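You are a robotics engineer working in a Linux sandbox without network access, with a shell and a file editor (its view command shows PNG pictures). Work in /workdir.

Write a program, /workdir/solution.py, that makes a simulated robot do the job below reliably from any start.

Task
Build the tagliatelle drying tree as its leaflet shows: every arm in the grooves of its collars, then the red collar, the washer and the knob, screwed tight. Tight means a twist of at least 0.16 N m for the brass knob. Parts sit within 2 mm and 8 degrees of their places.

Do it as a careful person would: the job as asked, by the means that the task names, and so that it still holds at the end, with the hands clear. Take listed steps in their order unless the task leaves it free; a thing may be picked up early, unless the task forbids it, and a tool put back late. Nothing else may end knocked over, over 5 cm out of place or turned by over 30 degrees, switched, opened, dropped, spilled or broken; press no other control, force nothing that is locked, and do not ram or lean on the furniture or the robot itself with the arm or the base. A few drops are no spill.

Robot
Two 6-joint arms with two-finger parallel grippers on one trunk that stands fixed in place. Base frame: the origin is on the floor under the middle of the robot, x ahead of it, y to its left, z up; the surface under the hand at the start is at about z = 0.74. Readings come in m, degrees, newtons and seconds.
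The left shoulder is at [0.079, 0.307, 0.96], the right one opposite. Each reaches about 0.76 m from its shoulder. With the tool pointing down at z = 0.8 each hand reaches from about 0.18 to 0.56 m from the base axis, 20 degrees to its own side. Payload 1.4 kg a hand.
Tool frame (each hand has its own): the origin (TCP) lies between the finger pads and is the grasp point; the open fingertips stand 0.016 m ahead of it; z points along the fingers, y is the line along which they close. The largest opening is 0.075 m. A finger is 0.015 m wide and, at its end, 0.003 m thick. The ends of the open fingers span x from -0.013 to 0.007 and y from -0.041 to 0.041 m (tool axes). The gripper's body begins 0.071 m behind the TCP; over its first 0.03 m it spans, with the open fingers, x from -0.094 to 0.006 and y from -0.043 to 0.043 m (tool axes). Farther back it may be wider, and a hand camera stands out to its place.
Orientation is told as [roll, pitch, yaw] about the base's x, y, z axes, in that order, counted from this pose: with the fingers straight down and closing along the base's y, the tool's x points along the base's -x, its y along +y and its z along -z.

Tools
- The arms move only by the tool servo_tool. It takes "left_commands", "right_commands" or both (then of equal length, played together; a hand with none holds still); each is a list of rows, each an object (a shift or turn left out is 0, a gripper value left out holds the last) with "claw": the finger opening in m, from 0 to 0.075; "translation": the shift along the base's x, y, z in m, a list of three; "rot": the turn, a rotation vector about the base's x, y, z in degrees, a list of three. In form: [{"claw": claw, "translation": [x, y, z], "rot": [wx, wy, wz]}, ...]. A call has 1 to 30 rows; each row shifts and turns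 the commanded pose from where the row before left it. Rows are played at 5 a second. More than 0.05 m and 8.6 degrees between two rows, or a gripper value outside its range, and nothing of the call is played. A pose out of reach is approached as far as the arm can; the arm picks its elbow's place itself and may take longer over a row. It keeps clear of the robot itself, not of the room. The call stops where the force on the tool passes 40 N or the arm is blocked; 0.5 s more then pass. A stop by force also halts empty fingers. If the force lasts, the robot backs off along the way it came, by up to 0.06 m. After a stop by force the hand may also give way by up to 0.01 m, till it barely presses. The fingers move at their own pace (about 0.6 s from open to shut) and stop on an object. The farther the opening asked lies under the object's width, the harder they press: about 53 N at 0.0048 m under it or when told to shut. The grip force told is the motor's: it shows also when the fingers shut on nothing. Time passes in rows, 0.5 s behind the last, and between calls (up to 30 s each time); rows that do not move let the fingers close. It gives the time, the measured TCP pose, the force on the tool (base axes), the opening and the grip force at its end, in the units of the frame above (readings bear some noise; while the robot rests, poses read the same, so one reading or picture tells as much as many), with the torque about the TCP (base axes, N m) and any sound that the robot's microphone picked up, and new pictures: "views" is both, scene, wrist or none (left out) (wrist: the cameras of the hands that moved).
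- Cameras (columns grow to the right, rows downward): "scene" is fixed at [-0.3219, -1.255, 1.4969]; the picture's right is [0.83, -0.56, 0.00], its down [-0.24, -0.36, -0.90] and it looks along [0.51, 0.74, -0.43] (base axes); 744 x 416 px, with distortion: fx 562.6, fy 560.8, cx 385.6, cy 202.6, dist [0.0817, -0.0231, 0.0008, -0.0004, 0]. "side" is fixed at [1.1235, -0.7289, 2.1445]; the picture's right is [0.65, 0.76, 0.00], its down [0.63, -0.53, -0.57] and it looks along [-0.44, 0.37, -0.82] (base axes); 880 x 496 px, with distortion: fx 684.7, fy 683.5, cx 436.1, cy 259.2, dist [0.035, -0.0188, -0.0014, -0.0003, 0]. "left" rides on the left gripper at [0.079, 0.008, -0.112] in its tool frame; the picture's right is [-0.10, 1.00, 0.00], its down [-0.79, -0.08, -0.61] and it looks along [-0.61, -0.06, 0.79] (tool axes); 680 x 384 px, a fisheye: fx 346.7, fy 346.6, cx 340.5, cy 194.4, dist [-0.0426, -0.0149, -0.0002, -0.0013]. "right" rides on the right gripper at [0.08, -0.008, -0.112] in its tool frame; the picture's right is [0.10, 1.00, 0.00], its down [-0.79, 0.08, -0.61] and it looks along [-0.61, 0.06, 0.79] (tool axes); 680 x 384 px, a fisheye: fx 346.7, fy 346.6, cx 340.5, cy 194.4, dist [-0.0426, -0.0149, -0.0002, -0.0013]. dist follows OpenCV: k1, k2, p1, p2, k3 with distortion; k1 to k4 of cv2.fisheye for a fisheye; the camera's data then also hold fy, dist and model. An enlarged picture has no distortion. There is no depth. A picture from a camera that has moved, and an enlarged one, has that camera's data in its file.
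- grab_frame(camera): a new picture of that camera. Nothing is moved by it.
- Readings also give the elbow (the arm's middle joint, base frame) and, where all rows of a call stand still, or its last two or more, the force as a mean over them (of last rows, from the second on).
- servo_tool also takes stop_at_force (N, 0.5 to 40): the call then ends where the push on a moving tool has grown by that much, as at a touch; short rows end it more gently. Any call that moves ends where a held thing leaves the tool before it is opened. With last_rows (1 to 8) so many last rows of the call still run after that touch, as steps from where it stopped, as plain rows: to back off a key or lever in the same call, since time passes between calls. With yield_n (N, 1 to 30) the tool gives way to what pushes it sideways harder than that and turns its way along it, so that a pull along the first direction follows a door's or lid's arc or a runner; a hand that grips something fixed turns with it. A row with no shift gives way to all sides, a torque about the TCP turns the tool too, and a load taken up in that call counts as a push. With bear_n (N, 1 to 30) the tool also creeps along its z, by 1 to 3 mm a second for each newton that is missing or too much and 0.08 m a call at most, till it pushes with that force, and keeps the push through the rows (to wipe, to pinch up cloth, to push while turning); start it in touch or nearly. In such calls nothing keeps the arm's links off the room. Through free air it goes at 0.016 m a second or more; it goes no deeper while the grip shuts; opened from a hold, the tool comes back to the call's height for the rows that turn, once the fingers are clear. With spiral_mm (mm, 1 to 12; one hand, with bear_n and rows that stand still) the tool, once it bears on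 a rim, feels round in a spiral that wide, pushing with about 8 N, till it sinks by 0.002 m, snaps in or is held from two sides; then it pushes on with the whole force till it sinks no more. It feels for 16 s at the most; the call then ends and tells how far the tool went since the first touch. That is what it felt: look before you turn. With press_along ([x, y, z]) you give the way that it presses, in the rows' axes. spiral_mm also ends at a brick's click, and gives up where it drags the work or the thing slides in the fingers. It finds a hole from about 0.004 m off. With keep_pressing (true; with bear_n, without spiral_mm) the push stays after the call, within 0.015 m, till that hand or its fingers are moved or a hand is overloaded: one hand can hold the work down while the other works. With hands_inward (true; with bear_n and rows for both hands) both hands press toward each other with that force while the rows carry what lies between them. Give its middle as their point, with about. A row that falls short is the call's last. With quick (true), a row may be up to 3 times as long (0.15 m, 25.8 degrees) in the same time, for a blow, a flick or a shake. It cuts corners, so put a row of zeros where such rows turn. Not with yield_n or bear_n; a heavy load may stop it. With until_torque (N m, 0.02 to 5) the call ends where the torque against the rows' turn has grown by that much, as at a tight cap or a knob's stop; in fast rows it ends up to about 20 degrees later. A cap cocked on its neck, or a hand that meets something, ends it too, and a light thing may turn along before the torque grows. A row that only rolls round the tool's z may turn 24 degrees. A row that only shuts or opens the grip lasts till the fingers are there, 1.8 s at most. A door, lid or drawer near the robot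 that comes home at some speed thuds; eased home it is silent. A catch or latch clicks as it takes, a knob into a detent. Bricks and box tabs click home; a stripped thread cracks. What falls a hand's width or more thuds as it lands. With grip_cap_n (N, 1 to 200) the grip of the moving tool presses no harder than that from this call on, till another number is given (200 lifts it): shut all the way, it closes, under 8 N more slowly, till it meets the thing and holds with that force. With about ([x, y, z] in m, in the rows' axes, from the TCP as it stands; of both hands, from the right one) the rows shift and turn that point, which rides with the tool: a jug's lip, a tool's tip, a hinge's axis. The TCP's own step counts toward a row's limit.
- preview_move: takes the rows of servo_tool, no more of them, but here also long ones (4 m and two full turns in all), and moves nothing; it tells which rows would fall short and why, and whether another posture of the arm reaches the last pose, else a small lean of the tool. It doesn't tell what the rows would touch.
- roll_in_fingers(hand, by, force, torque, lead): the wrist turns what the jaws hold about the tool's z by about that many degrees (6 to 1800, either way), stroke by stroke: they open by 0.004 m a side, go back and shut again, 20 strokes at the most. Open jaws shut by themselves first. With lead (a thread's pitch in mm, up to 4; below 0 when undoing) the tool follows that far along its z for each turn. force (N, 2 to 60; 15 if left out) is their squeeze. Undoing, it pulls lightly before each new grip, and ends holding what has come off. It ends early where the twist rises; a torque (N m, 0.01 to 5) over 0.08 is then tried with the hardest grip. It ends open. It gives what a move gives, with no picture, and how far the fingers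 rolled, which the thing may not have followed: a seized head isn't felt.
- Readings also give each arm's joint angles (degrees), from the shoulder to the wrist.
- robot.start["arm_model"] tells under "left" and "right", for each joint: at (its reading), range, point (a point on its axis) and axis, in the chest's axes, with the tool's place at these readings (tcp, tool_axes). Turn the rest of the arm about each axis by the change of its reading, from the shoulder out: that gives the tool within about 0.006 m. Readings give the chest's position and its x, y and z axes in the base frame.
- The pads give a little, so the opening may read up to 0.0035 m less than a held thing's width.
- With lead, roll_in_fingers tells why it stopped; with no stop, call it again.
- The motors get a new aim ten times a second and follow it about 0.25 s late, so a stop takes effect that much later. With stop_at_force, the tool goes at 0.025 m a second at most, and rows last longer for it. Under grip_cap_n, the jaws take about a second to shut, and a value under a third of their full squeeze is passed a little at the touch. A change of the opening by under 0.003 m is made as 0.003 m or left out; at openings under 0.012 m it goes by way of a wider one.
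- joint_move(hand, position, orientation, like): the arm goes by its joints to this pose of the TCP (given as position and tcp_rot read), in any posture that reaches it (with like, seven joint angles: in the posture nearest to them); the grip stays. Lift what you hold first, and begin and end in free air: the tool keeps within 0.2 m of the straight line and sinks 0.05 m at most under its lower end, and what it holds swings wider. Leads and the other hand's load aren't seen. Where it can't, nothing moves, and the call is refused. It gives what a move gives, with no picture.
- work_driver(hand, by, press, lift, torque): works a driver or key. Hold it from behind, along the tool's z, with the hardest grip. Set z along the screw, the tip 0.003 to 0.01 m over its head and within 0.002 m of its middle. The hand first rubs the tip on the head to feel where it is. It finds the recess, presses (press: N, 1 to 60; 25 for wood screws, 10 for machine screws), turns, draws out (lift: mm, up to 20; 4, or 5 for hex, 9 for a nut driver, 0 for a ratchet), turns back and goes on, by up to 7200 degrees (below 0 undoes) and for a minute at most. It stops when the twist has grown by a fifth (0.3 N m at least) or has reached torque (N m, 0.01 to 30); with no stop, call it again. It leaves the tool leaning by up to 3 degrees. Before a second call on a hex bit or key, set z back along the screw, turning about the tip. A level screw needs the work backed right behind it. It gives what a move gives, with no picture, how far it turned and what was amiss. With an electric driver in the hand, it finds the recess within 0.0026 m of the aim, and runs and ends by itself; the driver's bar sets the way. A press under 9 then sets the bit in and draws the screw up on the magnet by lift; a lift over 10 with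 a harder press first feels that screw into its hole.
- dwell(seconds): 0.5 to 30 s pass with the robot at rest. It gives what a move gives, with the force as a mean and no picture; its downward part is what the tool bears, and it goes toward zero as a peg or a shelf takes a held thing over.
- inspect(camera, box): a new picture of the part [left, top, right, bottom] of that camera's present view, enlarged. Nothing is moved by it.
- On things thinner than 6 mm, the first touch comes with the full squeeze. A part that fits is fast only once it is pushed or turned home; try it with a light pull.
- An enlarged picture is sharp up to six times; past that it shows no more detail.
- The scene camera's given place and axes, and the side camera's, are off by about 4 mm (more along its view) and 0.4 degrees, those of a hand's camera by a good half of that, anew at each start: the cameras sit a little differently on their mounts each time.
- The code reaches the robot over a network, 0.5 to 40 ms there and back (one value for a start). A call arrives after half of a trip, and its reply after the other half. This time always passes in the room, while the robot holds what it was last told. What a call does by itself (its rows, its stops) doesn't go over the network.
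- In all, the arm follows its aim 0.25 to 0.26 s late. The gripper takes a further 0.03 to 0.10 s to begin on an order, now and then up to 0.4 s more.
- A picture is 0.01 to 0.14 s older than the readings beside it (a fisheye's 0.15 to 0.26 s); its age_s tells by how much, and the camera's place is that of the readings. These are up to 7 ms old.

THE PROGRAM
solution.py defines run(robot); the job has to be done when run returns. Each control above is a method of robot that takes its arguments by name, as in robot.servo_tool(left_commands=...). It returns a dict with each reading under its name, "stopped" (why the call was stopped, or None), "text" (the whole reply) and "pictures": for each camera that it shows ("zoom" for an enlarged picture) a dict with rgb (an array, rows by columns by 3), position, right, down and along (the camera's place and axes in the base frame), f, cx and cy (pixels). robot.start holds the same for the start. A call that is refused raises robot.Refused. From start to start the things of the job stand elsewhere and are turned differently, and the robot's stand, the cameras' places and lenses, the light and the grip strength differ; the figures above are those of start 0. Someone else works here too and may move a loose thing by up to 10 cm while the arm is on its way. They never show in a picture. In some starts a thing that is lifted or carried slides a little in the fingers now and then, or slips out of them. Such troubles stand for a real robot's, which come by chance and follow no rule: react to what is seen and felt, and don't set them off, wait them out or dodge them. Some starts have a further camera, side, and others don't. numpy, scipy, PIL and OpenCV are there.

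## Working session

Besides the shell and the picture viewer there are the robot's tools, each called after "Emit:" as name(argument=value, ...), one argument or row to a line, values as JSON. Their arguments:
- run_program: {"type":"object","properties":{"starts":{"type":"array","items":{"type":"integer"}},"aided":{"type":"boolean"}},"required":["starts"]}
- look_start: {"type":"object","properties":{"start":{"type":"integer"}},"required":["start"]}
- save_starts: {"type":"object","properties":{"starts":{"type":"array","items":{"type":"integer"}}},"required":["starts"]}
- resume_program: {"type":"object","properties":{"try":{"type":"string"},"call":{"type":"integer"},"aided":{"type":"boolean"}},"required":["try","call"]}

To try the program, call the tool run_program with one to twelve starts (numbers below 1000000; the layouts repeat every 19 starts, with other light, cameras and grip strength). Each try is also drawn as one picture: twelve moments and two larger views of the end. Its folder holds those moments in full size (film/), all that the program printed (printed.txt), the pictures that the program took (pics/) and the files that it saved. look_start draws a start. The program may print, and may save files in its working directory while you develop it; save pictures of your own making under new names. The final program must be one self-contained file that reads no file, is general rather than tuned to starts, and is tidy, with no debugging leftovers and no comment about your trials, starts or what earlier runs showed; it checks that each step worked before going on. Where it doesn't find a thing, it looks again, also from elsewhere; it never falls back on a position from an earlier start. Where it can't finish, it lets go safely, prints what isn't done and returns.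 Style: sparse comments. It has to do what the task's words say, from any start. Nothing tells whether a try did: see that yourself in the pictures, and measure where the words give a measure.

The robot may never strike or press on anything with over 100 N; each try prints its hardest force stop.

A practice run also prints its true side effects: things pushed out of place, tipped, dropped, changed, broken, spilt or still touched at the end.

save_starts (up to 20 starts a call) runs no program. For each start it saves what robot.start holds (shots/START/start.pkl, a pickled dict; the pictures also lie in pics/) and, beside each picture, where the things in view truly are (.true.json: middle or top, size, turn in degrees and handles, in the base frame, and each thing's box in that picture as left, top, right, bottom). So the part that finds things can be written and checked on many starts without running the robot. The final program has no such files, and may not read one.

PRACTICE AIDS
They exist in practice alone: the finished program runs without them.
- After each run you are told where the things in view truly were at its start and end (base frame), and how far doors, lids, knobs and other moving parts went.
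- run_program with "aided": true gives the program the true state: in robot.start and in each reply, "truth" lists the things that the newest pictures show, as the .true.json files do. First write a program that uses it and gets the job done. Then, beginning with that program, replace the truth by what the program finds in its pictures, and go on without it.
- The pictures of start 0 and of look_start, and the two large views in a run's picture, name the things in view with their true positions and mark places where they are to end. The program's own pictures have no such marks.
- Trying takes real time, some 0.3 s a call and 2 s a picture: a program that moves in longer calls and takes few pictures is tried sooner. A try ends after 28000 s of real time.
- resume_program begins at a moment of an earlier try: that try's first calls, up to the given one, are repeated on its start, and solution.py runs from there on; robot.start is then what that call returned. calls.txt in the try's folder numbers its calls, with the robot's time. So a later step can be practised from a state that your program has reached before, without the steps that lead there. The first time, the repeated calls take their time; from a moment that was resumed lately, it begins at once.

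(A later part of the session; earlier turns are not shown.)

```bash
cd /workdir; cat src/50_tree.py src/60_job.py
```

```text
# ---------------------------------------------------------------- the tree

class Tree:
    """The foot and the parts seated on it; newest is the pose of one on the rod that is not yet checked."""

    def __init__(self, place):
        self.place, self.yaw, self.yaws, self.newest = place, None, [], None
        TREE.append(self)  # dev

    @property
    def level(self):
        return len(self.yaws)

    @property
    def tip(self):
        return self.place + UP * ROD_TIP

    @staticmethod
    def height(level):
        return FIRST_SEAT + sum(kind.rise for kind in STEPS[:level])

    @property
    def seat(self):
        return self.place + UP * self.height(self.level)

    def parts(self, foot=None):
        foot = pose(self.place) if foot is None else foot
        return [(kind, foot @ upright(UP * self.height(level), yaw))
                for level, (kind, yaw) in enumerate(zip(STEPS, self.yaws))]

    def wanted(self):
        """The turn at which the next part drops into its groove, leaning toward the leaflet's angle."""
        if not self.yaws:
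            return self.yaw
        groove = self.yaws[-1] + TWIST * (STEPS[self.level] is ARM)
        return groove + np.clip(wrap(self.yaw + TWIST * (self.level // 2) - groove), -1.2 * DEG, 1.2 * DEG)

    def shapes(self, foot=None):
        foot = pose(self.place) if foot is None else foot
        return [(PLAIN_FOOT, foot)] + [(kind.shape, T) for kind, T in self.parts(foot)]

    def cloud(self):
        clouds = [FOOT_CLOUD + self.place] + [apply(T, kind.cloud) for kind, T in self.parts()]
        if self.newest is not None:
            clouds.append(apply(self.newest, STEPS[self.level].cloud))
        return np.vstack(clouds)

    def accept(self):
        self.yaws.append(yaw_of(self.newest))
        self.newest = None

    def sight(self, view, others=(), shift=1.5, place=None):
        """Fits the trunk; the arms only count as things in the way."""
        foot = pose(self.place if place is None else place)
        trunk = Shape().join(PLAIN_FOOT, np.eye(4))
        for kind, T in self.parts(np.eye(4)):
            if kind is not ARM:
                trunk.join(kind.shape, T)
        arms = [(ARM.shape, T) for kind, T in self.parts(foot) if kind is ARM]
        cov = jitter(view, foot[:3, 3], shift, 0.15) + spread(shift / 2, 0.02, 0.01, 0.2)
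        cov[5], cov[:, 5], cov[5, 5] = 0, 0, 1e-8
        return fit(view, trunk, foot, cov, [*arms, *others])

    def sight_tip(self, view, others):
        """The place of the rod's tip. The parts have play on the rod, so its own edges have the last word."""
        trunk = self.sight(view, others)
        if trunk.support < 0.35:
            raise Setback("the tree is not where it was")
        guess = trunk.T @ pose(UP * ROD_TIP)
        rod = fit(view, ROD, guess, spread(0.7, 0.1, 0.01, 0.4), [*others, *self.shapes(trunk.T)[1:]])
        say(f'  rod {trunk.support:.2f} {rod.support:.2f}', (guess[:3, 3] - self.tip) * 1e3, gap(rod.T, guess)[:3] * 1e3)  # dev
        return (rod.T if rod.support > 0.4 else guess)[:3, 3]

    def follow_turn(self, view, foot):
        """Takes up a turn of the whole tree, told by its arms."""
        crown = Shape()
        for kind, T in self.parts(np.eye(4)):
            crown.join(kind.shape, T)
        cov = spread(1, 0.2, 1.5)
        still = fit(view, crown, foot, cov)
        seen = fit_any_yaw(view, crown, foot, cov, step=1.5 * DEG)
        angle = wrap(yaw_of((seen if seen.support > still.support + 0.05 else still).T))
        say(f'turn {still.support:.2f} {seen.support:.2f} {angle / DEG:.1f}')  # dev
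        if abs(angle) > 1.5 * DEG:
            self.yaw, self.yaws = self.yaw + angle, [yaw + angle for yaw in self.yaws]
# ---------------------------------------------------------------- the job

# Where a hand looks the table over from: place (y to its own side), heading and lean.
LOOKOUTS = [((0.36, 0.35, 1.0), 0, 27), ((0.36, 0.36, 1.0), 0, 3), ((0.42, 0.46, 0.97), 10, 25),
            ((0.36, 0.22, 1.03), -25, 30), ((0.34, 0.2, 1.02), -25, 3), ((0.5, 0.3, 1.05), -30, 40)]


def around(place, radius, low, high):
    return place + np.vstack([ring(radius, low), ring(radius, high)])


def grip_pose(kind, place, heading, lean, back=0.0, up=0.0):
    return pose(apply(upright(place, heading), kind.grip + [-back, 0, up]), tool_axes(heading, lean))


def tipping(T):
    """The tilt of a part as a motion about its origin; a slight one is taken for none."""
    axes = turn(np.cross(UP, T[:3, 2]) * (tilt_of(T) > 5 * DEG))
    return pose(T[:3, 3], axes) @ pose(-T[:3, 3])


class Job:
    def __init__(self, robot):
        self.hands = self.left, self.right = Hand(robot, "left"), Hand(robot, "right")
        self.left.other, self.right.other = self.right, self.left
        self.tree = None
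        self.things = []
        self.failed = []
        self.taken = None
        self.unsure = False

    def obstacles(self, without=None):
        return np.vstack([self.tree.cloud()] + [apply(t.T, t.kind.cloud) for t in self.things if t is not without])

    def floor(self, place):
        """The height over the table of what lies under a place."""
        if length((place - self.tree.place)[:2]) < FOOT_RADIUS:
            return 26 * MM
        return 5 * MM * any(thing.kind is TRAY and thing.covers(place, -4 * MM) for thing in self.things)

    def go_to_lookout(self, hand, lookout):
        place, heading, lean = lookout
        side = np.sign(hand.shoulder[1])
        target = hand.standpoint(np.multiply(place, [1, side, 1]), side * heading * DEG, lean * DEG, self.obstacles())
        if target is not None and length(gap(target, hand.tool)) > 0.04:
            hand.travel(target, self.obstacles(), None if hand.load else 0.075)

    def park(self, hand):
        self.go_to_lookout(hand, LOOKOUTS[0])
        hand.regain_aim()

    def survey(self, hand):
        """Renews what is known of the loose things in the hand's view. Returns those seen."""
        view, others = hand.look(), self.tree.shapes()
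        layout, seen = Layout(view, others), []
        for kind in [TRAY, *dict.fromkeys(STEPS[self.tree.level:])]:
            found = [thing for thing in layout.find(kind, self.floor)
                     if min(length((thing.place - h.shoulder)[:2]) for h in self.hands) < 0.71]
            gone = lambda old: (view.clear(apply(old.T, kind.cloud[::7]), others).mean() > 0.8
                                or any(thing.covers(old.place) for thing in found))
            self.things = [old for old in self.things if old.kind is not kind or not gone(old)] + found
            seen += found
        snap('survey', view, [(t.kind.shape, t.T) for t in seen])  # dev
        say('survey', ' '.join(f'{t.kind.name[0]}{t.merit:.2f}' for t in seen))  # dev
        return seen

    # ------------------------------------------------------------ getting ready

    def calibrate(self, hand):
        side = np.sign(hand.shoulder[1])
        fingers = []

        def look():
            view = hand.look()
            (shape, tool), view.blockers = view.blockers[0], []
            seen = fit(view, shape, tool, spread(3, 0.25, 0.25))
            if seen.support > 0.45:
                fingers.append(gap(inverse(seen.T) @ view.camera, mount))
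                hand.mount = nudged(mount, np.median(fingers, 0))
            view.camera, view.blockers = tool @ hand.mount, [(shape, tool)]
            return view

        mount = hand.mount
        for heading, lean in ((30, 27), (10, 35), (50, 20), (30, 45)):
            hand.move(pose([0.3, side * 0.17, 1.0], tool_axes(-side * heading * DEG, lean * DEG)), rest=3, claw=0.075)
            view = look()
            seen = find_foot(view)
            if seen:
                break
        else:
            raise Setback("the foot of the tree was not found")
        calibration = Calibration(hand, seen.T[:3, 3])
        calibration.add(view, seen)
        views = [view]
        for swing, back, height, lean in ((0, 150, 190, 20), (35, 110, 160, 35), (-35, 110, 160, 35), (0, 180, 110, 25),
                                          (-30, 70, 240, 35), (0, 50, 290, 40), (30, 70, 240, 35), (0, 80, 160, 50)):
            place = calibration.foot[:3, 3]
            heading = hand.radial(place) + swing * DEG
            target = hand.standpoint(place + (UP * height - flat(heading) * back) * MM, heading, lean * DEG, FOOT_CLOUD + place)
            if target is None:
                continue
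            hand.travel(target, FOOT_CLOUD + place)
            view = look()
            seen = fit_widely(view, PLAIN_FOOT, *calibration.predict(view))
            seen = seen if seen.support > 0.55 else find_foot(view)
            if seen:
                snap('cal', view, [(PLAIN_FOOT, seen.T)])  # dev
                calibration.add(view, seen)
                views.append(view)
        if len(calibration.sightings) < 5:
            raise Setback(f"the {hand.side} arm could not be calibrated on the foot")
        say('calibrated', hand.side, calibration.foot[:2, 3] * 1e3, calibration.misfit(), '\n   fingers', np.std(fingers, 0)[:3] * 1e3, np.median(fingers, 0)[:3] * 1e3, 'wrist', np.degrees(hand.chain.error[8:11]), 'tool', hand.chain.error[17:20] * 1e3)  # dev
        for view in views:
            view.move_to(hand.chain.true(view.joints), hand.mount)
        return calibration.foot[:3, 3], views

    def better_place(self, views):
        """A free place for the foot at which both hands reach the rod's tip with room to turn."""
        grid, here = table_grid(5 * MM), self.tree.place
        free = length(grid - here) < FOOT_RADIUS + 8 * MM
        for view in views:
            _, red, _ = view.colours()
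            at = view.pixels(grid)
            free |= (view.sample(red, at) < -0.09) & view.inside(at)
        free = cv2.medianBlur(free.astype(np.uint8), 5)
        room = cv2.distanceTransform(free, cv2.DIST_L2, 5) * 5 * MM
        cell = lambda points: tuple(np.moveaxis(np.rint((points - grid[0, 0]) / (5 * MM)).astype(int)[..., :2], -1, 0))
        passable = np.all([room[cell(here + (grid - here) * t)] > FOOT_RADIUS + 6 * MM * t for t in (0.3, 0.6, 1)], 0)
        beyond = sum(np.maximum(length((grid - hand.shoulder)[..., :2]) - reach, 0)
                     for hand, reach in ((self.right, 0.525), (self.left, 0.57)))
        cost = length(grid - here) + 5 * beyond + 2 * np.maximum(0.115 - room, 0)
        cost[~passable] = np.inf
        cost[cell(here)] = 5 * beyond[cell(here)] - 0.06
        cv2.imwrite('dbg/room.png', np.dstack([free * 255, passable * 255, room * 1500]).clip(0, 255).astype(np.uint8))  # dev
        return grid[np.unravel_index(cost.argmin(), cost.shape)]

    def slide_foot(self, goal):
        hand, tree = self.right, self.tree
        radial = hand.radial(tree.place)
        heading = radial + np.clip(wrap(bearing(tree.place - goal) - radial), -20 * DEG, 20 * DEG)
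        offset = UP * 50 * MM - flat(heading) * 6 * MM
        grip = pose(tree.place + offset, tool_axes(heading, 56 * DEG))
        hand.travel(backed_off(grip, 50 * MM, 25 * MM), self.obstacles(), 0.075)
        self.find_tree(hand)
        grip = pose(tree.place + offset, grip[:3, :3])
        hand.move(backed_off(grip, 0, 8 * MM), grip, speed=0.05, rest=2)
        hand.fingers(0, 200)
        end, aim, way = shifted(grip, goal - tree.place), grip, unit(goal - tree.place)
        for _ in range(10):
            miss = (end - hand.tool)[:3, 3] * [1, 1, 0]
            if miss @ way < 8 * MM or hand.opening < 0.02:
                break
            poses = [shifted(aim, miss * min(1, 0.035 / length(miss)) * share) for share in np.linspace(0, 1, 7)[1:]]
            hand.follow(hand.path(poses), rest=1, free=False)
            aim = poses[-1]
            say('drag', mmdeg(gap(hand.tool, end)), hand.force, hand.opening)  # dev
        hand.relax()
        tree.place = tree.place + (hand.tool - grip)[:3, 3] * [1, 1, 0]
        hand.fingers(0.075)
        hand.move(backed_off(hand.tool, 0, 10 * MM), backed_off(hand.tool, 70 * MM, 50 * MM), speed=0.08, rest=2)
        self.find_tree(hand, 6)

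    def find_tree(self, hand, shift=2):
        view = hand.look()
        seen = self.tree.sight(view, shift=shift)
        snap('tree', view, [(PLAIN_FOOT, seen.T)])  # dev
        say(f'tree {seen.support:.2f}', (seen.T[:3, 3] - self.tree.place) * 1e3, truth('foot'))  # dev
        if seen.support < 0.5:
            raise Setback("the tree is not where it was")
        self.tree.place = np.r_[seen.T[:2, 3], TABLE]

    def check_tree(self, hand):
        """Makes sure of the tree's place and turn, from afar; it may have been moved."""
        tree = self.tree
        for swing in (0, -25, 25):
            heading = hand.radial(tree.place) + swing * DEG
            target = hand.standpoint(tree.place + UP * 0.27 - flat(heading) * 0.22, heading, 25 * DEG, tree.cloud())
            if target is None:
                continue
            hand.travel(target, self.obstacles())
            view = hand.look()
            seen = max((tree.sight(view, shift=3), tree.sight(view, shift=6, place=spot_foot(view)[0])), key=lambda f: f.support)
            snap('checktree', view, [(PLAIN_FOOT, seen.T)])  # dev
            say(f'check tree {seen.support:.2f}', (seen.T[:3, 3] - tree.place) * 1e3, truth('foot'))  # dev
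            if seen.support > 0.55:
                break
        else:
            raise Setback("the tree was not found again")
        moved = length((seen.T[:3, 3] - tree.place)[:2]) > 5 * MM
        if moved:
            tree.place = np.r_[seen.T[:2, 3], TABLE]
        if tree.level:
            tree.follow_turn(view, seen.T)
        elif moved:
            tree.yaw = None
        return moved

    def find_groove(self, hand):
        tree, yaws = self.tree, []
        self.park(hand.other)
        for swing in (-25, 25, 0, -45, 45):
            heading = hand.radial(tree.place) + swing * DEG
            target = hand.standpoint(tree.seat + UP * 70 * MM - flat(heading) * 45 * MM, heading, 40 * DEG, tree.cloud())
            if target is None:
                continue
            hand.travel(target, self.obstacles())
            view = hand.look(around(tree.seat, 32 * MM, -25 * MM, 12 * MM))
            seen = fit_any_yaw(view, FOOT, tree.sight(view).T, jitter(view, tree.place, 0.5, 0.05) + spread(0.1, 0.02, 3))
            snap('groove', view, [(FOOT, seen.T)])  # dev
            say(f'groove {seen.support:.2f}', wrap(yaw_of(seen.T)) / DEG, truth('foot'))  # dev
            yaw = yaw_of(seen.T)
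            close = [wrap(other - yaw) for other in yaws if abs(wrap(other - yaw)) < 2 * DEG]
            if close:
                tree.yaw = yaw + np.mean(close + [0])
                return
            yaws.append(yaw)
        raise Setback("the groove of the foot could not be made out")

    def ready_right_hand(self):
        self.tree = None
        self.left.move(pose([0.3, 0.4, 0.99], tool_axes(0, 10 * DEG)))
        place, views = self.calibrate(self.right)
        self.tree = Tree(place)
        self.park(self.right)
        self.survey(self.right)
        goal = self.better_place(views)
        say('foot to', goal, 'from', place)  # dev
        if length(goal - place) > 10 * MM:
            self.slide_foot(goal)

    def ready_left_hand(self):
        self.park(self.right)
        place, _ = self.calibrate(self.left)
        say('left sees', (place - self.tree.place) * 1e3)  # dev
        if length(self.tree.place - place) > 40 * MM:
            raise Setback("the hands disagree on the tree's place")
        self.left.chain.error[:3] += self.tree.place - place
        self.park(self.left)
        if self.check_tree(self.right):
            raise Setback("the tree has been moved")
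```

```bash
cd /workdir; cat src/62_pick.py src/66_knob.py src/68_end.py
```

```text
    # ------------------------------------------------------------ picking

    def best_thing(self, kind, things):
        def cost(thing):
            failures = sum(length(place - thing.place) < 20 * MM for place, _ in self.failed)
            return length(thing.place - self.tree.place) + 0.25 * failures + 4 * max(0.58 - thing.merit, 0)

        return min((thing for thing in things if thing.kind is kind), key=cost, default=None)

    def search(self, kind):
        """A loose part of the kind, from memory or from one lookout after another."""
        first = self.left if kind is ARM else self.right
        for hand, lookout in product((first, first.other), LOOKOUTS):
            thing = self.best_thing(kind, self.things)
            if thing and thing.merit > 0.5:
                return thing
            self.park(hand.other)
            self.go_to_lookout(hand, lookout)
            self.survey(hand)
        return self.best_thing(kind, self.things)

    def fetch(self, kind):
        """Finds a part of the kind and picks it up. Returns the hand that holds it."""
        for _ in range(6):
            old = self.search(kind)
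            if old is None:
                break
            hand = self.left if old.place[1] > (-0.12 if kind is ARM else 0.1) else self.right
            self.park(hand.other)
            views = (hand.standpoint(old.place + UP * height, hand.radial(old.place), lean * DEG, self.obstacles())
                     for height, lean in ((0.16 if kind is ARM else 0.12, 20), (0.17, 10), (0.17, 35)))
            target = next((T for T in views if T is not None), None)
            if target is not None:
                hand.travel(target, self.obstacles(), 0.075)
            self.things.remove(old)
            thing = self.best_thing(kind, [t for t in self.survey(hand) if length(t.place - old.place) < 0.04])
            if thing:
                self.pick(hand, thing)
                return hand
        raise Setback(f"no {kind.name} was found")

    def plan_grasp(self, hand, thing):
        """The tool pose and opening that leave most room and least turning on the rod."""
        tree, kind, place, obstacles = self.tree, thing.kind, thing.place, self.obstacles(thing)
        radial, ahead, tip = hand.radial(place), hand.radial(tree.place), tipping(thing.T)
        headings = radial + np.arange(-90, 91, 10) * DEG
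        changes = [(0, 0, 22), (0, 0, 12), (5, 0, 12), (5, 4, 10), (0, 7, 10), (6, 7, 14)]
        if kind is ARM:
            along = radial + wrap(yaw_of(thing.T) - radial)
            headings, changes = [along, along - np.pi * np.sign(along - radial)], [(0, 0, 18), (0, 0, 10)]
        if kind is WASHER:
            changes = changes[:2]
        options = []
        for heading, lean, (rank, change) in product(headings, (42, 46, 50, 54, 58, 38, 34, 30), enumerate(changes)):
            cost = abs(lean - (33 if kind is WASHER else 42)) / 10 + rank / 2 + abs(heading - radial) / 2
            cost += sum(abs(wrap(heading - tried)) < 15 * DEG for at, tried in self.failed if length(at - place) < 20 * MM)
            if kind in (COLLAR, RED):
                across = wrap(heading - yaw_of(thing.T))
                cost += 4 * max(abs(wrap(tree.wanted() + across - ahead)) - 25 * DEG, 0)
                cost += 3 * (tree.level < 4 and abs(across) < 22 * DEG)
            options.append((cost, heading, lean * DEG, *np.multiply(change, MM)))
        best = (np.inf, None, None)
        for cost, heading, lean, back, up, spare in sorted(options):
            if cost >= best[0]:
                break
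            lowest = place[2] + kind.grip[2] - (15 * np.cos(lean) + 6 * np.sin(lean)) * MM
            up = max(up, TABLE + self.floor(place) - 1.5 * MM - lowest)
            tool = tip @ grip_pose(kind, place, heading, lean, back, up)
            on_top = grip_pose(kind, tree.tip + UP * 20 * MM, ahead, lean, back, up)
            if not all(map(hand.reaches, (tool, backed_off(tool), on_top))):
                continue
            q, opening = hand.chain.solve(tool), kind.width + spare
            room = min(hand.clearance(backed_off(tool, 0, rise), obstacles, opening, q) for rise in (0, 0.015, 0.03))
            cost += 600 * max(4 * MM - room, 0) + 1200 * max(1 * MM - room, 0)
            if cost < best[0]:
                best = (cost, tool, opening)
                note = (cost, (heading - radial) / DEG, lean / DEG, back * 1e3, up * 1e3, opening * 1e3, room * 1e3)  # dev
        if best[1] is None:
            self.failed.append((place, radial))
            raise Setback(f"the {kind.name} at {place.round(3)} is out of reach")
        say('grasp', np.array(note))  # dev
        return best[1:]

    def look_closely(self, hand, thing):
        kind = thing.kind
        view = hand.look(apply(thing.T, kind.cloud * 1.5))
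        seen = fit_part(view, kind, thing.T, spread(3, 6 if kind is KNOB else 1, 3, 3))
        snap('close', view, [(kind.shape, seen.T)])  # dev
        say(f'close {seen.support:.2f}', mmdeg(gap(seen.T, thing.T)))  # dev
        if seen.support < 0.45:
            self.things.remove(thing)
            raise Setback(f"the {kind.name} is not where it was")
        return seen.T

    def pick(self, hand, thing):
        kind = thing.kind
        for _ in range(3):
            tool, opening = self.plan_grasp(hand, thing)
            hand.travel(backed_off(tool), self.obstacles(), opening)
            old, T = thing.T, self.look_closely(hand, thing)
            thing.T = pose(old[:3, 3], T[:3, :3])
            twist = wrap(yaw_of(T) - yaw_of(old)) * (kind not in (WASHER, KNOB))
            if abs(twist) < 10 * DEG and length(gap(tipping(thing.T), tipping(old))[3:]) < 5 * DEG:
                break
        tool = upright(T[:3, 3], twist * (kind is ARM)) @ shifted(tool, -old[:3, 3])
        self.failed.append((thing.place, heading_of(tool)))
        hand.move(backed_off(tool, 0, 18 * MM), tool, speed=0.04, rest=2)
        hand.settle(tool, 1.5 * MM, 1.5 * DEG, 2)
        hand.fingers(0, kind.squeeze)
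        say('gripped', hand.opening, mmdeg(gap(hand.tool, tool)))  # dev
        if abs(hand.opening - kind.width) > 4 * MM:
            hand.fingers(opening)
            raise Setback(f"the {kind.name} was not gripped")
        held = inverse(hand.tool) @ T
        held[1, 3] = 0
        hand.load, self.taken = (kind, held), (hand.tool, T)
        self.things.remove(thing)
        hand.move(backed_off(tool, 0, 25 * MM), speed=0.06, rest=2)
        self.feel_load(hand, self.look_at_load(hand))

    def look_at_load(self, hand, *points):
        kind, held = hand.load
        return hand.look(np.vstack([apply(hand.tool @ held, kind.cloud * 1.25), *points]))

    def feel_load(self, hand, view):
        """Measures how the held part sits in the fingers; it may have slid."""
        kind, held = hand.load
        tool = hand.tool
        T, frame = tool @ held, np.kron(np.eye(2), turn(UP * heading_of(tool)))
        L = lever(T[:3, 3] - tool[:3, 3]) @ frame
        seen = Fit(T)
        for slide, side, pitch, good in ((1.5, 0.6, 2, 0.8), (4, 0.7, 7, 0.6), (8, 1.5, 15, 0)):
            sigma = np.r_[slide * MM, side * MM, slide * MM, np.array([2 * side, pitch, side if kind is ARM else 3]) * DEG]
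            other = fit_widely(view, kind.shape, T, L @ np.diag(sigma ** 2) @ L.T, good=0.78, tries=int(slide))
            seen = other if other.support > seen.support + 0.015 else seen
            if seen.support > good:
                break
        snap('load', view, [(kind.shape, seen.T)])  # dev
        say(f'load {seen.support:.2f}', mmdeg(frame.T @ gap(seen.T, T)), f'tilt {tilt_of(seen.T) / DEG:.1f} open {hand.opening:.4f}')  # dev
        if seen.support < 0.35 or abs(hand.opening - kind.width) > 4 * MM:
            snap('lost', view, [(kind.shape, seen.T)])  # dev
            raise Setback(f"the {kind.name} is not in the fingers as it should be")
        hand.load = (kind, inverse(tool) @ seen.T)
        return seen.T

    def put_back(self, hand):
        """Sets the held part down where it was taken from."""
        (kind, held), (first, home) = hand.load, self.taken
        for share in (1, 0.7, 0.4, 0):
            tool = nudged(first, gap(home @ inverse(held), first) * share)
            tool = shifted(tool, UP * (MM + apply(home, kind.cloud)[:, 2].min() - apply(tool @ held, kind.cloud)[:, 2].min()))
            if hand.reaches(tool) and hand.clearance(tool, self.obstacles(), kind.width) > 0:
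                break
        hand.travel(backed_off(tool, 10 * MM, 30 * MM), self.obstacles())
        hand.move(backed_off(tool, 0, 12 * MM), tool, speed=0.04, rest=2)
        self.things.append(Thing(kind, home, 0.6))
        self.let_go(hand, 0, 35 * MM)

    def let_go(self, hand, back=20 * MM, up=20 * MM):
        kind, hand.load = hand.load[0], None
        hand.relax()
        hand.fingers(kind.width + 0.02)
        self.withdraw(hand, back, up)

    def withdraw(self, hand, back, up):
        poses = (backed_off(hand.tool, back + more, up * share) for share in (1, 0.5, 0) for more in (0, 0.015))
        target = next(filter(hand.reaches, poses), None)
        if target is not None:
            hand.move(target, speed=0.08, rest=2)

    # ------------------------------------------------------------ the knob

    def swing_range(self, hand, lean, obstacles):
        """The widest run of headings, clockwise, through which the hand can turn the knob."""
        tree = self.tree
        headings = hand.radial(tree.place) + np.arange(56, -57, -4) * DEG
        fits = lambda T: hand.reaches(T) and hand.clearance(T, obstacles, 0.05) > 20 * MM
        good = [all(fits(grip_pose(KNOB, place, heading, lean)) for place in (tree.seat, tree.tip)) for heading in headings]
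        runs = [[heading for _, heading in run] for ok, run in groupby(zip(good, headings), lambda pair: pair[0]) if ok]
        return max(runs, key=len, default=[])

    def brace_poses(self, hand):
        """Poses in which shut fingers stand against the leading side of a top arm, each with the way there."""
        tree, options = self.tree, []
        arms = [T for kind, T in tree.parts() if kind is ARM]
        for rank, end, swing, lean in product((0, 1), (0, np.pi), (0, -20, -40, 20), (42, 52, 62)):
            T = arms[-1 - rank]
            out = tree.yaw + TWIST * (len(arms) - 1 - rank) + end
            place, way = T[:3, 3] + flat(out) * 112 * MM + UP * 6 * MM, flat(out + np.pi / 2)
            heading = hand.radial(place) + swing * DEG
            near = abs(wrap(out - hand.other.radial(tree.place) - np.pi, 2 * np.pi))
            cost = 3 * max(110 * DEG - near, 0) + rank + abs(wrap(heading - out)) / 2 + (swing / 60 + lean / 30)
            options.append((cost, pose(place, tool_axes(heading, lean * DEG)), way, apply(upright(T[:3, 3], out), ARM.cloud)))
        for cost, T, way, arm in sorted(options, key=lambda option: option[0]):
            poses = [shifted(T, -way * back * MM) for back in range(12, 40)]
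            T = next((T for T in poses if hand.clearance(T, arm, 0) > 0), T)
            before = shifted(T, -way * 14 * MM)
            if all(map(hand.reaches, (T, backed_off(before, 10 * MM, 35 * MM)))) and hand.clearance(before, tree.cloud(), 0) > 5 * MM:
                say('brace', cost, (T[:3, 3] - tree.place) * 1e3, heading_of(T) / DEG, np.arccos(-T[2, 2]) / DEG)  # dev
                yield T, before

    def brace(self, hand):
        """Keeps the arms from being dragged round by the knob. Returns the pose to retreat to."""
        for T, before in self.brace_poses(hand):
            if len(self.swing_range(hand.other, KNOB_LEAN, apply(T, HAND_CLOUD))) > 9:
                hand.travel(backed_off(before, 10 * MM, 35 * MM), self.obstacles(), 0)
                hand.move(before, T, speed=0.04, rest=2)
                hand.settle(T, MM, 2 * DEG, 2)
                return before
        raise Setback("the arms cannot be braced")


    # ------------------------------------------------------------ when a step fails

    def free(self, hand):
        """Takes a hand out of whatever it was doing, and empties it."""
        hand.play([STILL])
        if hand.load and (self.tree.newest is not None or abs(hand.opening - hand.load[0].width) > 4 * MM):
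            self.unsure = True
            self.let_go(hand)
        elif hand.load:
            self.withdraw(hand, 0, 40 * MM)
            hand.regain_aim()
            self.put_back(hand)
        elif hand.opening < 0.07 or hand.adrift:
            hand.fingers(min(max(hand.opening, 0.03) + 0.015, 0.075))
            self.withdraw(hand, 25 * MM, 40 * MM)
        hand.regain_aim()

    def recover(self):
        """Frees the hands and finds out anew where the tree is and what is on the rod."""
        for hand in self.hands:
            self.free(hand)
        if self.tree is not None:
            self.park(self.left)
            self.check_tree(self.right)
            if self.unsure and self.check_top(self.right):
                self.tree.accept()
            self.unsure = False

    def persist(self, step, done=None, tries=4):
        trouble = None
        for _ in range(tries):
            try:
                if trouble:
                    self.recover()
                    if done is not None and done():
                        return
                trouble = None
                step()
                checkpoint(self, step.__name__ + str(self.tree.level))  # dev
                if done is None or done():
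                    return
            except Setback as setback:
                say('SETBACK', setback)  # dev
                trouble = setback
        raise trouble or Setback("it would not go into its place")

    def build(self):
        self.persist(self.ready_right_hand)
        self.persist(self.ready_left_hand)
        self.stack()

    def stack(self):
        while STEPS[self.tree.level] is not KNOB:
            level = self.tree.level
            self.persist(self.add_part, lambda: self.tree.level > level, 14)
```

```bash
cd /workdir; cat src/64_stack.py w/dev.py w/x3.py w/x5.py w/x6.py w/x7.py
```

```text
    # ------------------------------------------------------------ stacking

    def holding(self, hand, place, yaw):
        return upright(place, yaw) @ inverse(hand.load[1])

    def nearest_yaw(self, hand, place, wanted, swing=np.pi):
        """The turn of the held part nearest to the wanted one that the hand can give it at a place."""
        middle = yaw_of(hand.tool @ hand.load[1]) - heading_of(hand.tool) + hand.radial(place)
        for away in np.linspace(np.clip(wrap(wanted - middle), -swing, swing), 0, 19):
            if hand.reaches(self.holding(hand, place, middle + away)):
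                return middle + away
        raise Setback(f"the {hand.side} hand cannot reach the rod")

    def watch_tip(self, hand):
        """Stands a hand where it sees the rod's tip across the other hand's line of sight."""
        tip = self.tree.tip
        for swing, lean in product((15, 0), (43, 50)):
            heading = hand.radial(tip) - np.sign(hand.shoulder[1]) * swing * DEG
            target = hand.standpoint(tip + UP * 0.11 - flat(heading) * 0.2, heading, lean * DEG, self.obstacles())
            if target is not None:
                return hand.travel(target, self.obstacles(), 0.075)

    def sight_hole(self, hand):
        """Where the rod's tip and the held part's hole are. The other hand's picture settles the depth."""
        tree, kind, gripper = self.tree, hand.load[0], gripper_shape(hand.opening)
        view = self.look_at_load(hand, around(tree.tip, 28 * MM, -70 * MM, 0))
        T = self.feel_load(hand, view)
        tip = tree.sight_tip(view, [(kind.shape, T)])
        snap('tip', view, [(kind.shape, T), (ROD, pose(tip))])  # dev
        side = hand.other.look(around(tree.tip, 45 * MM, -55 * MM, 35 * MM))
        shift = tree.sight_tip(side, [(kind.shape, T), (gripper, hand.tool)]) - tip
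        ray, side_ray = unit(tip - view.eye), unit(tip - side.eye)
        cov = spread(0.3, 0.3, 0.3) + along(ray, 2 * MM) + along(side_ray, MM)
        fingers = fit(side, gripper, shifted(hand.tool, shift), cov, [(kind.shape, shifted(T, shift))]).T
        shape = ARM_HOLE if kind is ARM else kind.shape
        seen = fit_widely(side, shape, shifted(T, shift), cov, [(gripper, fingers)], tries=3)
        across = np.cross(UP, side_ray)
        depth = (seen.T[:3, 3] - shift - T[:3, 3]) @ across / (ray @ across)
        snap('side', side, [(shape, seen.T), (ROD, pose(tip + shift)), (gripper, fingers)])  # dev
        say(f'side {seen.support:.2f} {seen.count} depth {depth * 1e3:.2f} hole', (T[:3, 3] - tip + ray * depth) @ turn(UP * heading_of(hand.tool)) * 1e3)  # dev
        return tip - ray * depth * (seen.support > 0.5), T[:3, 3]

    def line_up(self, hand, yaw, aside):
        """Brings the held part's hole over the rod's tip. Returns the shoulder's turn down to the tip."""
        tip, kind = self.tree.tip, hand.load[0]
        q = hand.path([self.holding(hand, tip + aside - UP * 2 * MM, yaw)])[0]
        hand.follow(np.linspace(hand.joints, q - [0, 2.0 * DEG, 0, 0, 0, 0], 7)[1:], rest=3)
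        for _ in range(5):
            tip, _ = self.sight_hole(hand)
            step = hand.offset(hand.load[1][:3, 3], tip + aside)
            off = np.abs(step) * [0, 0, 0, 1, 1, 0] > (0.25 if kind in (COLLAR, RED) else 0.16) * DEG
            if not off.any():
                break
            hand.nudge(step, off)
        return step[1]

    def thread(self, hand):
        """Lowers the held part onto the rod by the shoulder alone, which keeps its line."""
        tree = self.tree
        self.park(hand.other)
        yaw = self.nearest_yaw(hand, tree.tip + UP * 20 * MM, tree.wanted(), 20 * DEG * (hand.load[0] is not WASHER))
        hand.travel(self.holding(hand, tree.tip + UP * 20 * MM, yaw), self.obstacles())
        self.watch_tip(hand.other)
        for aside in (-0.3, -0.3, -1.5, 0.8, -2.6):
            angle = self.line_up(hand, yaw, flat(heading_of(hand.tool)) * aside * MM) + 0.9 * DEG
            for more in (angle, 0.7 * DEG):
                hand.lower_shoulder(more)
                tip, hole = self.sight_hole(hand)
                if hole[2] < tip[2] - 3 * MM and length((hole - tip)[:2]) < 7 * MM:
                    tree.newest = hand.tool @ hand.load[1]
                    return self.park(hand.other)
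            hand.lower_shoulder(-2.4 * DEG)
        raise Setback(f"the {hand.load[0].name} did not go onto the rod")

    def glide(self, hand, *stations, speed=0.05):
        """Takes the held part along and round the rod, through pairs of height and yaw."""
        T = hand.tool @ hand.load[1]
        now, poses = np.array([T[2, 3], stations[0][1] - wrap(stations[0][1] - yaw_of(T), 2 * np.pi)]), []
        for station in np.array(stations):
            count = int(length((station - now) * [1, 0.1]) / (0.2 * speed)) + 1
            poses += [self.holding(hand, [*self.tree.place[:2], z], yaw) for z, yaw in np.linspace(now, station, count + 1)[1:]]
            now = station
        hand.follow(hand.path(poses), rest=2, free=False)
        self.tree.newest = upright(self.tree.seat, yaw_of(hand.tool @ hand.load[1]))
        say('glide', mmdeg(gap(hand.tool @ hand.load[1], poses[-1] @ hand.load[1])), hand.force)  # dev

    def least_lean(self):
        """The lean at which the rod misses the gripper's body while a collar is held at its seat."""
        above = ROD_TIP - self.tree.height(self.tree.level) - COLLAR.grip[2]
        return min(np.arccos(min(63 * MM / above, 1)), 57 * DEG) if above > 0 else 0

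    def lean_back(self, hand, angle):
        """Pivots the fingers on a collar that the rod holds upright."""
        kind, start, T = hand.load[0], hand.tool, hand.tool @ hand.load[1]
        middle = pose(apply(T, [0, 0, 14 * MM]))
        pivoted = lambda angle: middle @ pose(axes=turn(-start[:3, 1] * angle)) @ inverse(middle) @ start
        path = hand.path(map(pivoted, [*np.linspace(0, angle + 3 * DEG, 8)[1:], angle + 3 * DEG, angle]))
        hand.fingers(0, 5)
        hand.follow(path, rest=2, free=False)
        hand.fingers(0, kind.squeeze)
        hand.load = (kind, inverse(hand.tool) @ T)
        self.feel_load(hand, self.look_at_load(hand))

    def lower(self, hand):
        """Turns the held part toward its groove, rocks it into the groove if it gets there, and lets go."""
        tree, kind = self.tree, hand.load[0]
        seat, wanted = tree.seat, tree.wanted()
        for _ in range(2):
            short = self.least_lean() - np.arccos(-hand.load[1][2, 2])
            if kind is COLLAR and short > DEG:
                self.glide(hand, (tree.tip[2] - 70 * MM, yaw_of(hand.tool @ hand.load[1])))
                self.lean_back(hand, short + 2.5 * DEG)
        now = yaw_of(hand.tool @ hand.load[1])
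        if kind is WASHER:
            self.glide(hand, (seat[2] + 5 * MM, now), speed=0.025)
            return self.let_go(hand)
        pause = seat + UP * 9 * MM
        yaw = self.nearest_yaw(hand, pause, wanted)
        self.glide(hand, (pause[2], yaw - wrap(yaw - now, 2 * np.pi)), (pause[2], yaw))
        view = self.look_at_load(hand, around(seat, 40 * MM, -60 * MM, 0))
        trunk = tree.sight(view, [(kind.shape, self.feel_load(hand, view))])
        bottom = seat[2] + np.clip(apply(trunk.T, seat - tree.place)[2] - seat[2], -3 * MM, 3 * MM)
        say('bottom', (bottom - seat[2]) * 1e3, f'{trunk.support:.2f} short {wrap(yaw - wanted) / DEG:.1f}')  # dev
        if abs(wrap(yaw - wanted)) < 2 * DEG:
            turns = [yaw + angle * DEG for angle in (0, 3, -3, 1.5, 0)]
            turns = [a for a in turns if hand.reaches(self.holding(hand, seat, a))] or [yaw]
            self.glide(hand, *[(bottom - 3.5 * MM, a) for a in turns], speed=0.02)
        else:
            self.glide(hand, (bottom + GROOVE_DEPTH - 1.5 * MM, yaw), speed=0.02)
        self.let_go(hand)

    def take_on_rod(self):
        """Grips the newest part again with the hand that can turn it farthest toward its groove."""
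        tree, options = self.tree, []
        kind, place, twist = STEPS[tree.level], tree.newest[:3, 3], wrap(tree.wanted() - yaw_of(tree.newest))
        leans = [max(lean * DEG, self.least_lean() * (kind is COLLAR)) for lean in (45, 55, 62)]
        for hand, lean in product(self.hands, leans):
            radial = hand.radial(place)
            heading = radial + (wrap(yaw_of(tree.newest) - radial) if kind is ARM else np.clip(-twist / 2, -0.6, 0.6))
            tools = [grip_pose(kind, place + UP * 9 * MM, heading + angle, lean) for angle in np.linspace(0, twist, 10)]
            roomy = lambda T: hand.clearance(shifted(T, -UP * 9 * MM), self.obstacles_below(), kind.width + 0.02) > 3 * MM
            good = np.cumprod([hand.reaches(T) and roomy(T) for T in tools]).sum()
            if good and hand.reaches(backed_off(tools[0], 25 * MM, 10 * MM)):
                left_over = abs(twist) * (10 - good) / 9
                options.append((left_over + 0.01 * (abs(wrap(heading + twist - radial)) + 2 * lean), heading, lean, hand))
        if not options:
            raise Setback(f"the {kind.name} cannot be reached on the rod")
        _, heading, lean, hand = min(options, key=lambda option: option[0])
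        say('regrip', hand.side, heading / DEG, lean / DEG, twist / DEG, _ / DEG)  # dev
        self.park(hand.other)
        self.grip_on_rod(hand, kind, heading, lean)
        return hand

    def obstacles_below(self):
        cloud = self.tree.cloud()
        return cloud[cloud[:, 2] < self.tree.seat[2] - 2 * MM]

    def grip_on_rod(self, hand, kind, heading, lean):
        tree, T = self.tree, self.tree.newest
        tool = grip_pose(kind, T[:3, 3], heading, lean)
        hand.travel(backed_off(tool, 25 * MM, 19 * MM), self.obstacles(), kind.width + 0.02)
        view = hand.look(around(T[:3, 3], 60 * MM, -60 * MM, 35 * MM))
        shift = apply(tree.sight(view, [(kind.shape, T)]).T, T[:3, 3] - tree.place) - T[:3, 3]
        hand.move(backed_off(shifted(tool, shift), 0, 8 * MM), shifted(tool, shift), speed=0.04, rest=2)
        hand.fingers(0, kind.squeeze)
        say('regripped', shift * 1e3, hand.opening, mmdeg(gap(hand.tool, shifted(tool, shift))))  # dev
        hand.load = (kind, inverse(hand.tool) @ shifted(T, shift))
        if abs(hand.opening - kind.width) > 4 * MM:
            raise Setback(f"the {kind.name} was not gripped on the rod")

    def watch_top(self, hand):
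        """A picture of the tree's top from the side of its highest arm."""
        tree = self.tree
        poses = [T for kind, T in [*tree.parts(), (STEPS[tree.level], tree.newest)] if kind is ARM and T is not None]
        radial = hand.radial(tree.place)
        hidden = lambda heading: max(40 * DEG - abs(wrap(heading - yaw_of(poses[-1]))), 0) if poses else 0
        headings = radial + np.arange(-45, 46, 15) * DEG
        for heading in sorted(headings, key=lambda heading: hidden(heading) + 0.2 * abs(heading - heading_of(hand.tool))):
            target = hand.standpoint(tree.seat + (UP * 50 - flat(heading) * 45) * MM, heading, 45 * DEG, tree.cloud())
            if target is not None:
                hand.travel(target, self.obstacles(), 0.075)
                break
        return hand.look(around(tree.seat, 0.09 if STEPS[tree.level] is ARM else 0.06, -0.07, 0.04))

    def check_top(self, hand):
        """Looks for the next part on the rod and notes its pose. Returns whether it sits in its place."""
        tree, kind = self.tree, STEPS[self.tree.level]
        view = self.watch_top(hand)
        guess = upright(tree.seat, tree.wanted()) if tree.newest is None else tree.newest
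        trunk = tree.sight(view, [(kind.shape, guess)])
        if trunk.support < 0.4:
            raise Setback("the tree is not where it was")
        guess = trunk.T @ upright(UP * (tree.height(tree.level) + 1.5 * MM), yaw_of(guess))
        others, cov = tree.shapes(trunk.T), spread(0.5, 0.7, 2.5, 2)
        seen = fit_part(view, kind, guess, cov, others)
        above = (inverse(trunk.T) @ seen.T)[2, 3] - tree.height(tree.level)
        off = wrap(yaw_of(seen.T) - tree.wanted()) * (kind is not WASHER)
        snap('top', view, [(kind.shape, seen.T), (PLAIN_FOOT, trunk.T)])  # dev
        say(f'top {seen.support:.2f} trunk {trunk.support:.2f} above {above * 1e3:.2f} yaw {wrap(yaw_of(seen.T)) / DEG:.1f} off {off / DEG:.1f}', mmdeg(gap(seen.T, guess)), true_top(tree))  # dev
        crept = (apply(trunk.T, tree.seat - tree.place) - tree.seat) * [1, 1, 0]
        if length(crept) > 2.5 * MM:
            tree.place = tree.place + 0.7 * crept
        tree.newest = upright(tree.seat + UP * max(above, 0), yaw_of(seen.T)) if seen.support > 0.55 else None
        return tree.newest is not None and above < 1.5 * MM and abs(off) < 4.5 * DEG

    def add_part(self):
        tree, kind = self.tree, STEPS[self.tree.level]
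        if tree.yaw is None:
            self.find_groove(self.left)
        if tree.newest is None:
            hand = self.fetch(kind)
            checkpoint(self, f'picked{tree.level}')  # dev
            self.thread(hand)
        else:
            hand = self.take_on_rod()
        self.lower(hand)
        if self.check_top(hand):
            tree.accept()
            self.failed = []

import pickle,time,os,traceback
np.set_printoptions(precision=2,suppress=True,linewidth=200)
class Spy:
    def __init__(s,robot): s.r=robot;s.start=robot.start;s.Refused=robot.Refused;s.n=0;s.last=robot.start;s.truth=robot.start.get('truth');s.log=[]
    def __getattr__(s,name):
        f=getattr(s.r,name)
        def g(**k):
            r=f(**k);s.n+=1
            if 'left_position' in r: s.last=r
            if r.get('truth'): s.truth=r['truth']
            s.log.append((s.n,name,k,{a:b for a,b in r.items() if a not in('pictures',)}))
            if r.get('stopped'): say('  [stop',r['stopped'],']')
            for line in r['text'].split('\n'):
                if 'sound' in line or 'hear' in line or 'micro' in line: say('  [',line,']')
            return r
        return g
def draw(view,items,crop=None,size=680,others=()):
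    im=view.rgb[:,:,::-1].copy(); pts=[]
    for shape,T in items: pts.append(view.contour(shape,T,others,500)[0])
    for p,col in zip(pts,[(255,255,0),(0,255,255),(255,0,255),(0,255,0)]*9):
        for x in p: cv2.circle(im,(int(x[0]*16),int(x[1]*16)),11,col,-1,cv2.LINE_AA,4)
    return im
SPY=[None];TREE=[]
def snap(name,view,items,others=()):
    os.makedirs('dbg',exist_ok=True);cv2.imwrite(f'dbg/{SPY[0].n:04d}_{name}.jpg',draw(view,items,others=others))
    os.makedirs('views',exist_ok=True);pickle.dump(dict(jpg=cv2.imencode('.jpg',view.rgb,[cv2.IMWRITE_JPEG_QUALITY,97,cv2.IMWRITE_JPEG_SAMPLING_FACTOR,cv2.IMWRITE_JPEG_SAMPLING_FACTOR_444])[1],focal=view.focal,centre=view.centre,camera=view.camera,tool=view.blockers[0][1],opening=view.opening,poses=[T for _,T in items],truth=SPY[0].truth,tree=TREE and dict(TREE[-1].__dict__)),open(f'views/{SPY[0].n:04d}_{name}.pkl','wb'))
def say(*a):
    with open('log.txt','a') as f: print(SPY[0].n,f"{SPY[0].last['time_s']:.0f}s",*a,file=f)
def mmdeg(g): return np.r_[g[:3]*1e3,np.degrees(g[3:])].round(2)
def truth(name=None):
    return [(t['name'].split()[0],t['centre'],t['foot_top_z'][0],t['yaw'],t['tilt']) for t in SPY[0].truth or [] if name is None or name in t['name']]
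def checkpoint(job,name):
    def strip(h):
        x={k:v for k,v in h.__dict__.items() if k not in('chain','lens','robot','other')};x['chain']=h.chain.__dict__;x['lens']={k:v for k,v in h.lens.items() if k!='rgb'}
        x['load']=h.load and (h.load[0].name,h.load[1]);return x
    d=dict(job.__dict__);d['left'],d['right']=strip(job.left),strip(job.right);d['tree']=job.tree.__dict__;del d['hands']
    d['things']=[(t.kind.name,t.T,t.merit) for t in job.things]
    pickle.dump((SPY[0].n,d),open(f'cp_{SPY[0].n}.pkl','wb'));say('checkpoint',name)
def restore(robot,path):
    n,d=pickle.load(open(path,'rb'));SPY[0].n=n;K={k.name:k for k in STEPS+[TRAY]}
    job=Job.__new__(Job);job.__dict__.update(d)
    for s in('left','right'):
        h=Hand.__new__(Hand);h.__dict__.update(d[s]);h.chain=Chain.__new__(Chain);h.chain.__dict__.update(d[s]['chain']);h.robot=robot
        h.load=h.load and (K[h.load[0]],h.load[1]);setattr(job,s,h)
    job.hands=job.left,job.right;job.left.other,job.right.other=job.right,job.left
    job.tree=Tree.__new__(Tree);job.tree.__dict__.update(d['tree']);TREE.append(job.tree)
    job.things=[Thing(K[k],T,m) for k,T,m in d['things']]
    return job
def true_top(tree):
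    t=[t for t in truth() if t[2]>.8 and t[0]!='marble'];f=truth('marble')
    if not t or not f: return ''
    t=max(t,key=lambda t:t[2]);return f"| TRUE {t[0]} above {(t[2]-tree.seat[2])*1e3:.0f} off ideal {wrap((t[3]-15*(t[0]=='grooved')-f[0][3]-30*(tree.level//2))*DEG)/DEG:.0f} tilt {t[4]}"
def run(robot):
    robot=SPY[0]=Spy(robot)
    try:
        job=Job(robot);job.build()
        hand=job.fetch(KNOB);checkpoint(job,'knob')
    except Exception: say(traceback.format_exc());print(traceback.format_exc()[-600:])
    finally: pickle.dump(robot.log,open('log.pkl','wb'))
def kt():
    t=[t for t in SPY[0].truth if 'knob' in t['name']];f=truth('marble')
    return (t and (t[0]['centre'],t[0]['foot_top_z'],t[0]['yaw'],t[0]['tilt']),f and f[0][1:])
def arc(hand,place,a,b,lean):
    n=int(abs(b-a)/(7*DEG))+1
    return hand.path([grip_pose(KNOB,place,h,lean) for h in np.linspace(a,b,n+1)[1:]])
def run(robot):
    robot=SPY[0]=Spy(robot)
    try:
        job=restore(robot,'/workdir/runs/022_start38/cp_456.pkl');tree=job.tree
        hand=job.fetch(KNOB);checkpoint(job,'knob')
        job.park(hand.other)
        top=tree.tip+UP*20*MM
        middle=yaw_of(hand.tool@hand.load[1])-heading_of(hand.tool)+hand.radial(top)
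        first=job.nearest_yaw(hand,top,middle+45*DEG);last=job.nearest_yaw(hand,tree.tip,middle-65*DEG)
        say('range',(first-middle)/DEG,(last-middle)/DEG)
        hand.travel(job.holding(hand,top,first),job.obstacles())
        job.watch_tip(hand.other)
        angle=job.line_up(hand,first,np.zeros(3))
        checkpoint(job,'lined')
        hand.lower_shoulder(angle+0.7*DEG);say(kt(),hand.force)
        tip,hole=job.sight_hole(hand);say(kt())
        job.park(hand.other);checkpoint(job,'pressed')
        z=(hand.tool@hand.load[1])[2,3]
        job.glide(hand,(z-3*MM,first),(z-3*MM,last),speed=0.05);say(kt(),robot.last['right_moment'])
        job.feel_load(hand,job.look_at_load(hand));say(kt())
        checkpoint(job,'turned')
        job.glide(hand,(z+6*MM,last));job.feel_load(hand,job.look_at_load(hand));say('pulled',kt(),hand.force)
        job.glide(hand,(z-1*MM,last))
        hand.fingers(0.047);hand.load=None;say('open',kt())
        lean=52*DEG;radial=hand.radial(tree.place);a,b=radial+55*DEG,radial-55*DEG
        place=tree.tip-UP*2*MM
        hand.move(grip_pose(KNOB,place,b,lean),speed=0.05)
        for k in range(6):
            hand.follow(arc(hand,place,b,a,lean),rest=2);say('back',mmdeg(gap(hand.tool,grip_pose(KNOB,place,a,lean))),robot.last['right_moment'],kt())
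            hand.fingers(0,15)
            hand.follow(arc(hand,place,a,b,lean),rest=2,free=False);say('stroke',hand.opening,mmdeg(gap(hand.tool,grip_pose(KNOB,place,b,lean))),robot.last['right_moment'],kt())
            hand.fingers(0.047)
        checkpoint(job,'six')
        snap('end',hand.look(around(place,.03,-.03,.03)),[])
    except Exception: say(traceback.format_exc());print(traceback.format_exc()[-600:])
    finally: pickle.dump(robot.log,open('log.pkl','wb'))
def kt():
    t=[t for t in SPY[0].truth if 'knob' in t['name']];f=truth('marble');r=truth('red');w=truth('washer')
    return (t and (t[0]['foot_top_z'][0],t[0]['yaw']),f and (f[0][1][:2],f[0][3]),r and r[0][3],w and w[0][3])
def arc(hand,place,a,b,lean):
    n=int(abs(b-a)/(7*DEG))+1
    return hand.path([grip_pose(KNOB,place,h,lean) for h in np.linspace(a,b,n+1)[1:]])
def run(robot):
    robot=SPY[0]=Spy(robot)
    try:
        job=restore(robot,'/workdir/runs/024_start38/cp_567.pkl');tree=job.tree;hand=job.right;SPY[0].n=568
        lean=KNOB_LEAN;radial=hand.radial(tree.place);place=np.r_[tree.place[:2],0.9993]
        hand.follow(arc(hand,place,radial-55*DEG,radial+55*DEG,lean),rest=2)
        job.brace(job.left);say(job.left.force,kt())
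        snap('brace',job.left.look(),[]);robot.grab_frame(camera='side')
        r=job.swing_range(hand,lean,apply(job.left.tool,HAND_CLOUD));a,b=r[0],r[-1];say((a-radial)/DEG,(b-radial)/DEG)
        snap('brace',hand.look(around(place,.03,-.03,.03)),[])
        checkpoint(job,'braced')
        for k in range(12):
            hand.fingers(0,45);hs=np.linspace(a,b,4);out=[]
            for h0,h1 in zip(hs,hs[1:]):
                hand.follow(arc(hand,place,h0,h1,lean),rest=2,free=False);out.append((robot.last['right_moment'][2],kt()[0][1]))
            say('stroke',hand.opening,mmdeg(gap(hand.tool,grip_pose(KNOB,place,b,lean))),out,kt(),job.left.force)
            hand.fingers(0.047)
            hand.follow(arc(hand,place,b,a,lean),rest=2)
            if out[-1][0]>.8: break
    except Exception: say(traceback.format_exc());print(traceback.format_exc()[-600:])
    finally: pickle.dump(robot.log,open('log.pkl','wb'))
def run(robot):
    raw=robot;robot=SPY[0]=Spy(robot);Z={'translation':[0,0,0]}
    def go(rows,side='right',**k):
        r=raw.servo_tool(**{side+'_commands':rows},**k);say(side[0],rows,k,r['time_s'],r['right_position'],r['right_tcp_rot'],r['right_opening'],[l[60:] for l in r['text'].split('\n') if 'reach' in l])
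    go([{'claw':.047},Z,Z]);go([Z,Z]);go([{'translation':[0,0,.0001]},Z])
    go([{'claw':0}],grip_cap_n=45);go([{'claw':.047}]);go([{'translation':[0,0,.0001]},Z])
    go([{'claw':0}],grip_cap_n=20);go([{'claw':.047}]);go([{'translation':[0,0,.0001]},Z])
    go([{'claw':0}],grip_cap_n=45);go([{'claw':.047,'translation':[0,0,.0001]},Z,Z]);go([Z])
    go([{'claw':.005}],'left')
    go([{'claw':0}],grip_cap_n=45);go([{'claw':.047}]);go([{'translation':[0,0,.0001]},Z])
    go([{'translation':[.01,.02,.03]}]*3,'left')
    go([{'claw':0}],grip_cap_n=45);go([{'claw':.047}]);go([{'translation':[0,0,.0001]},Z])
```

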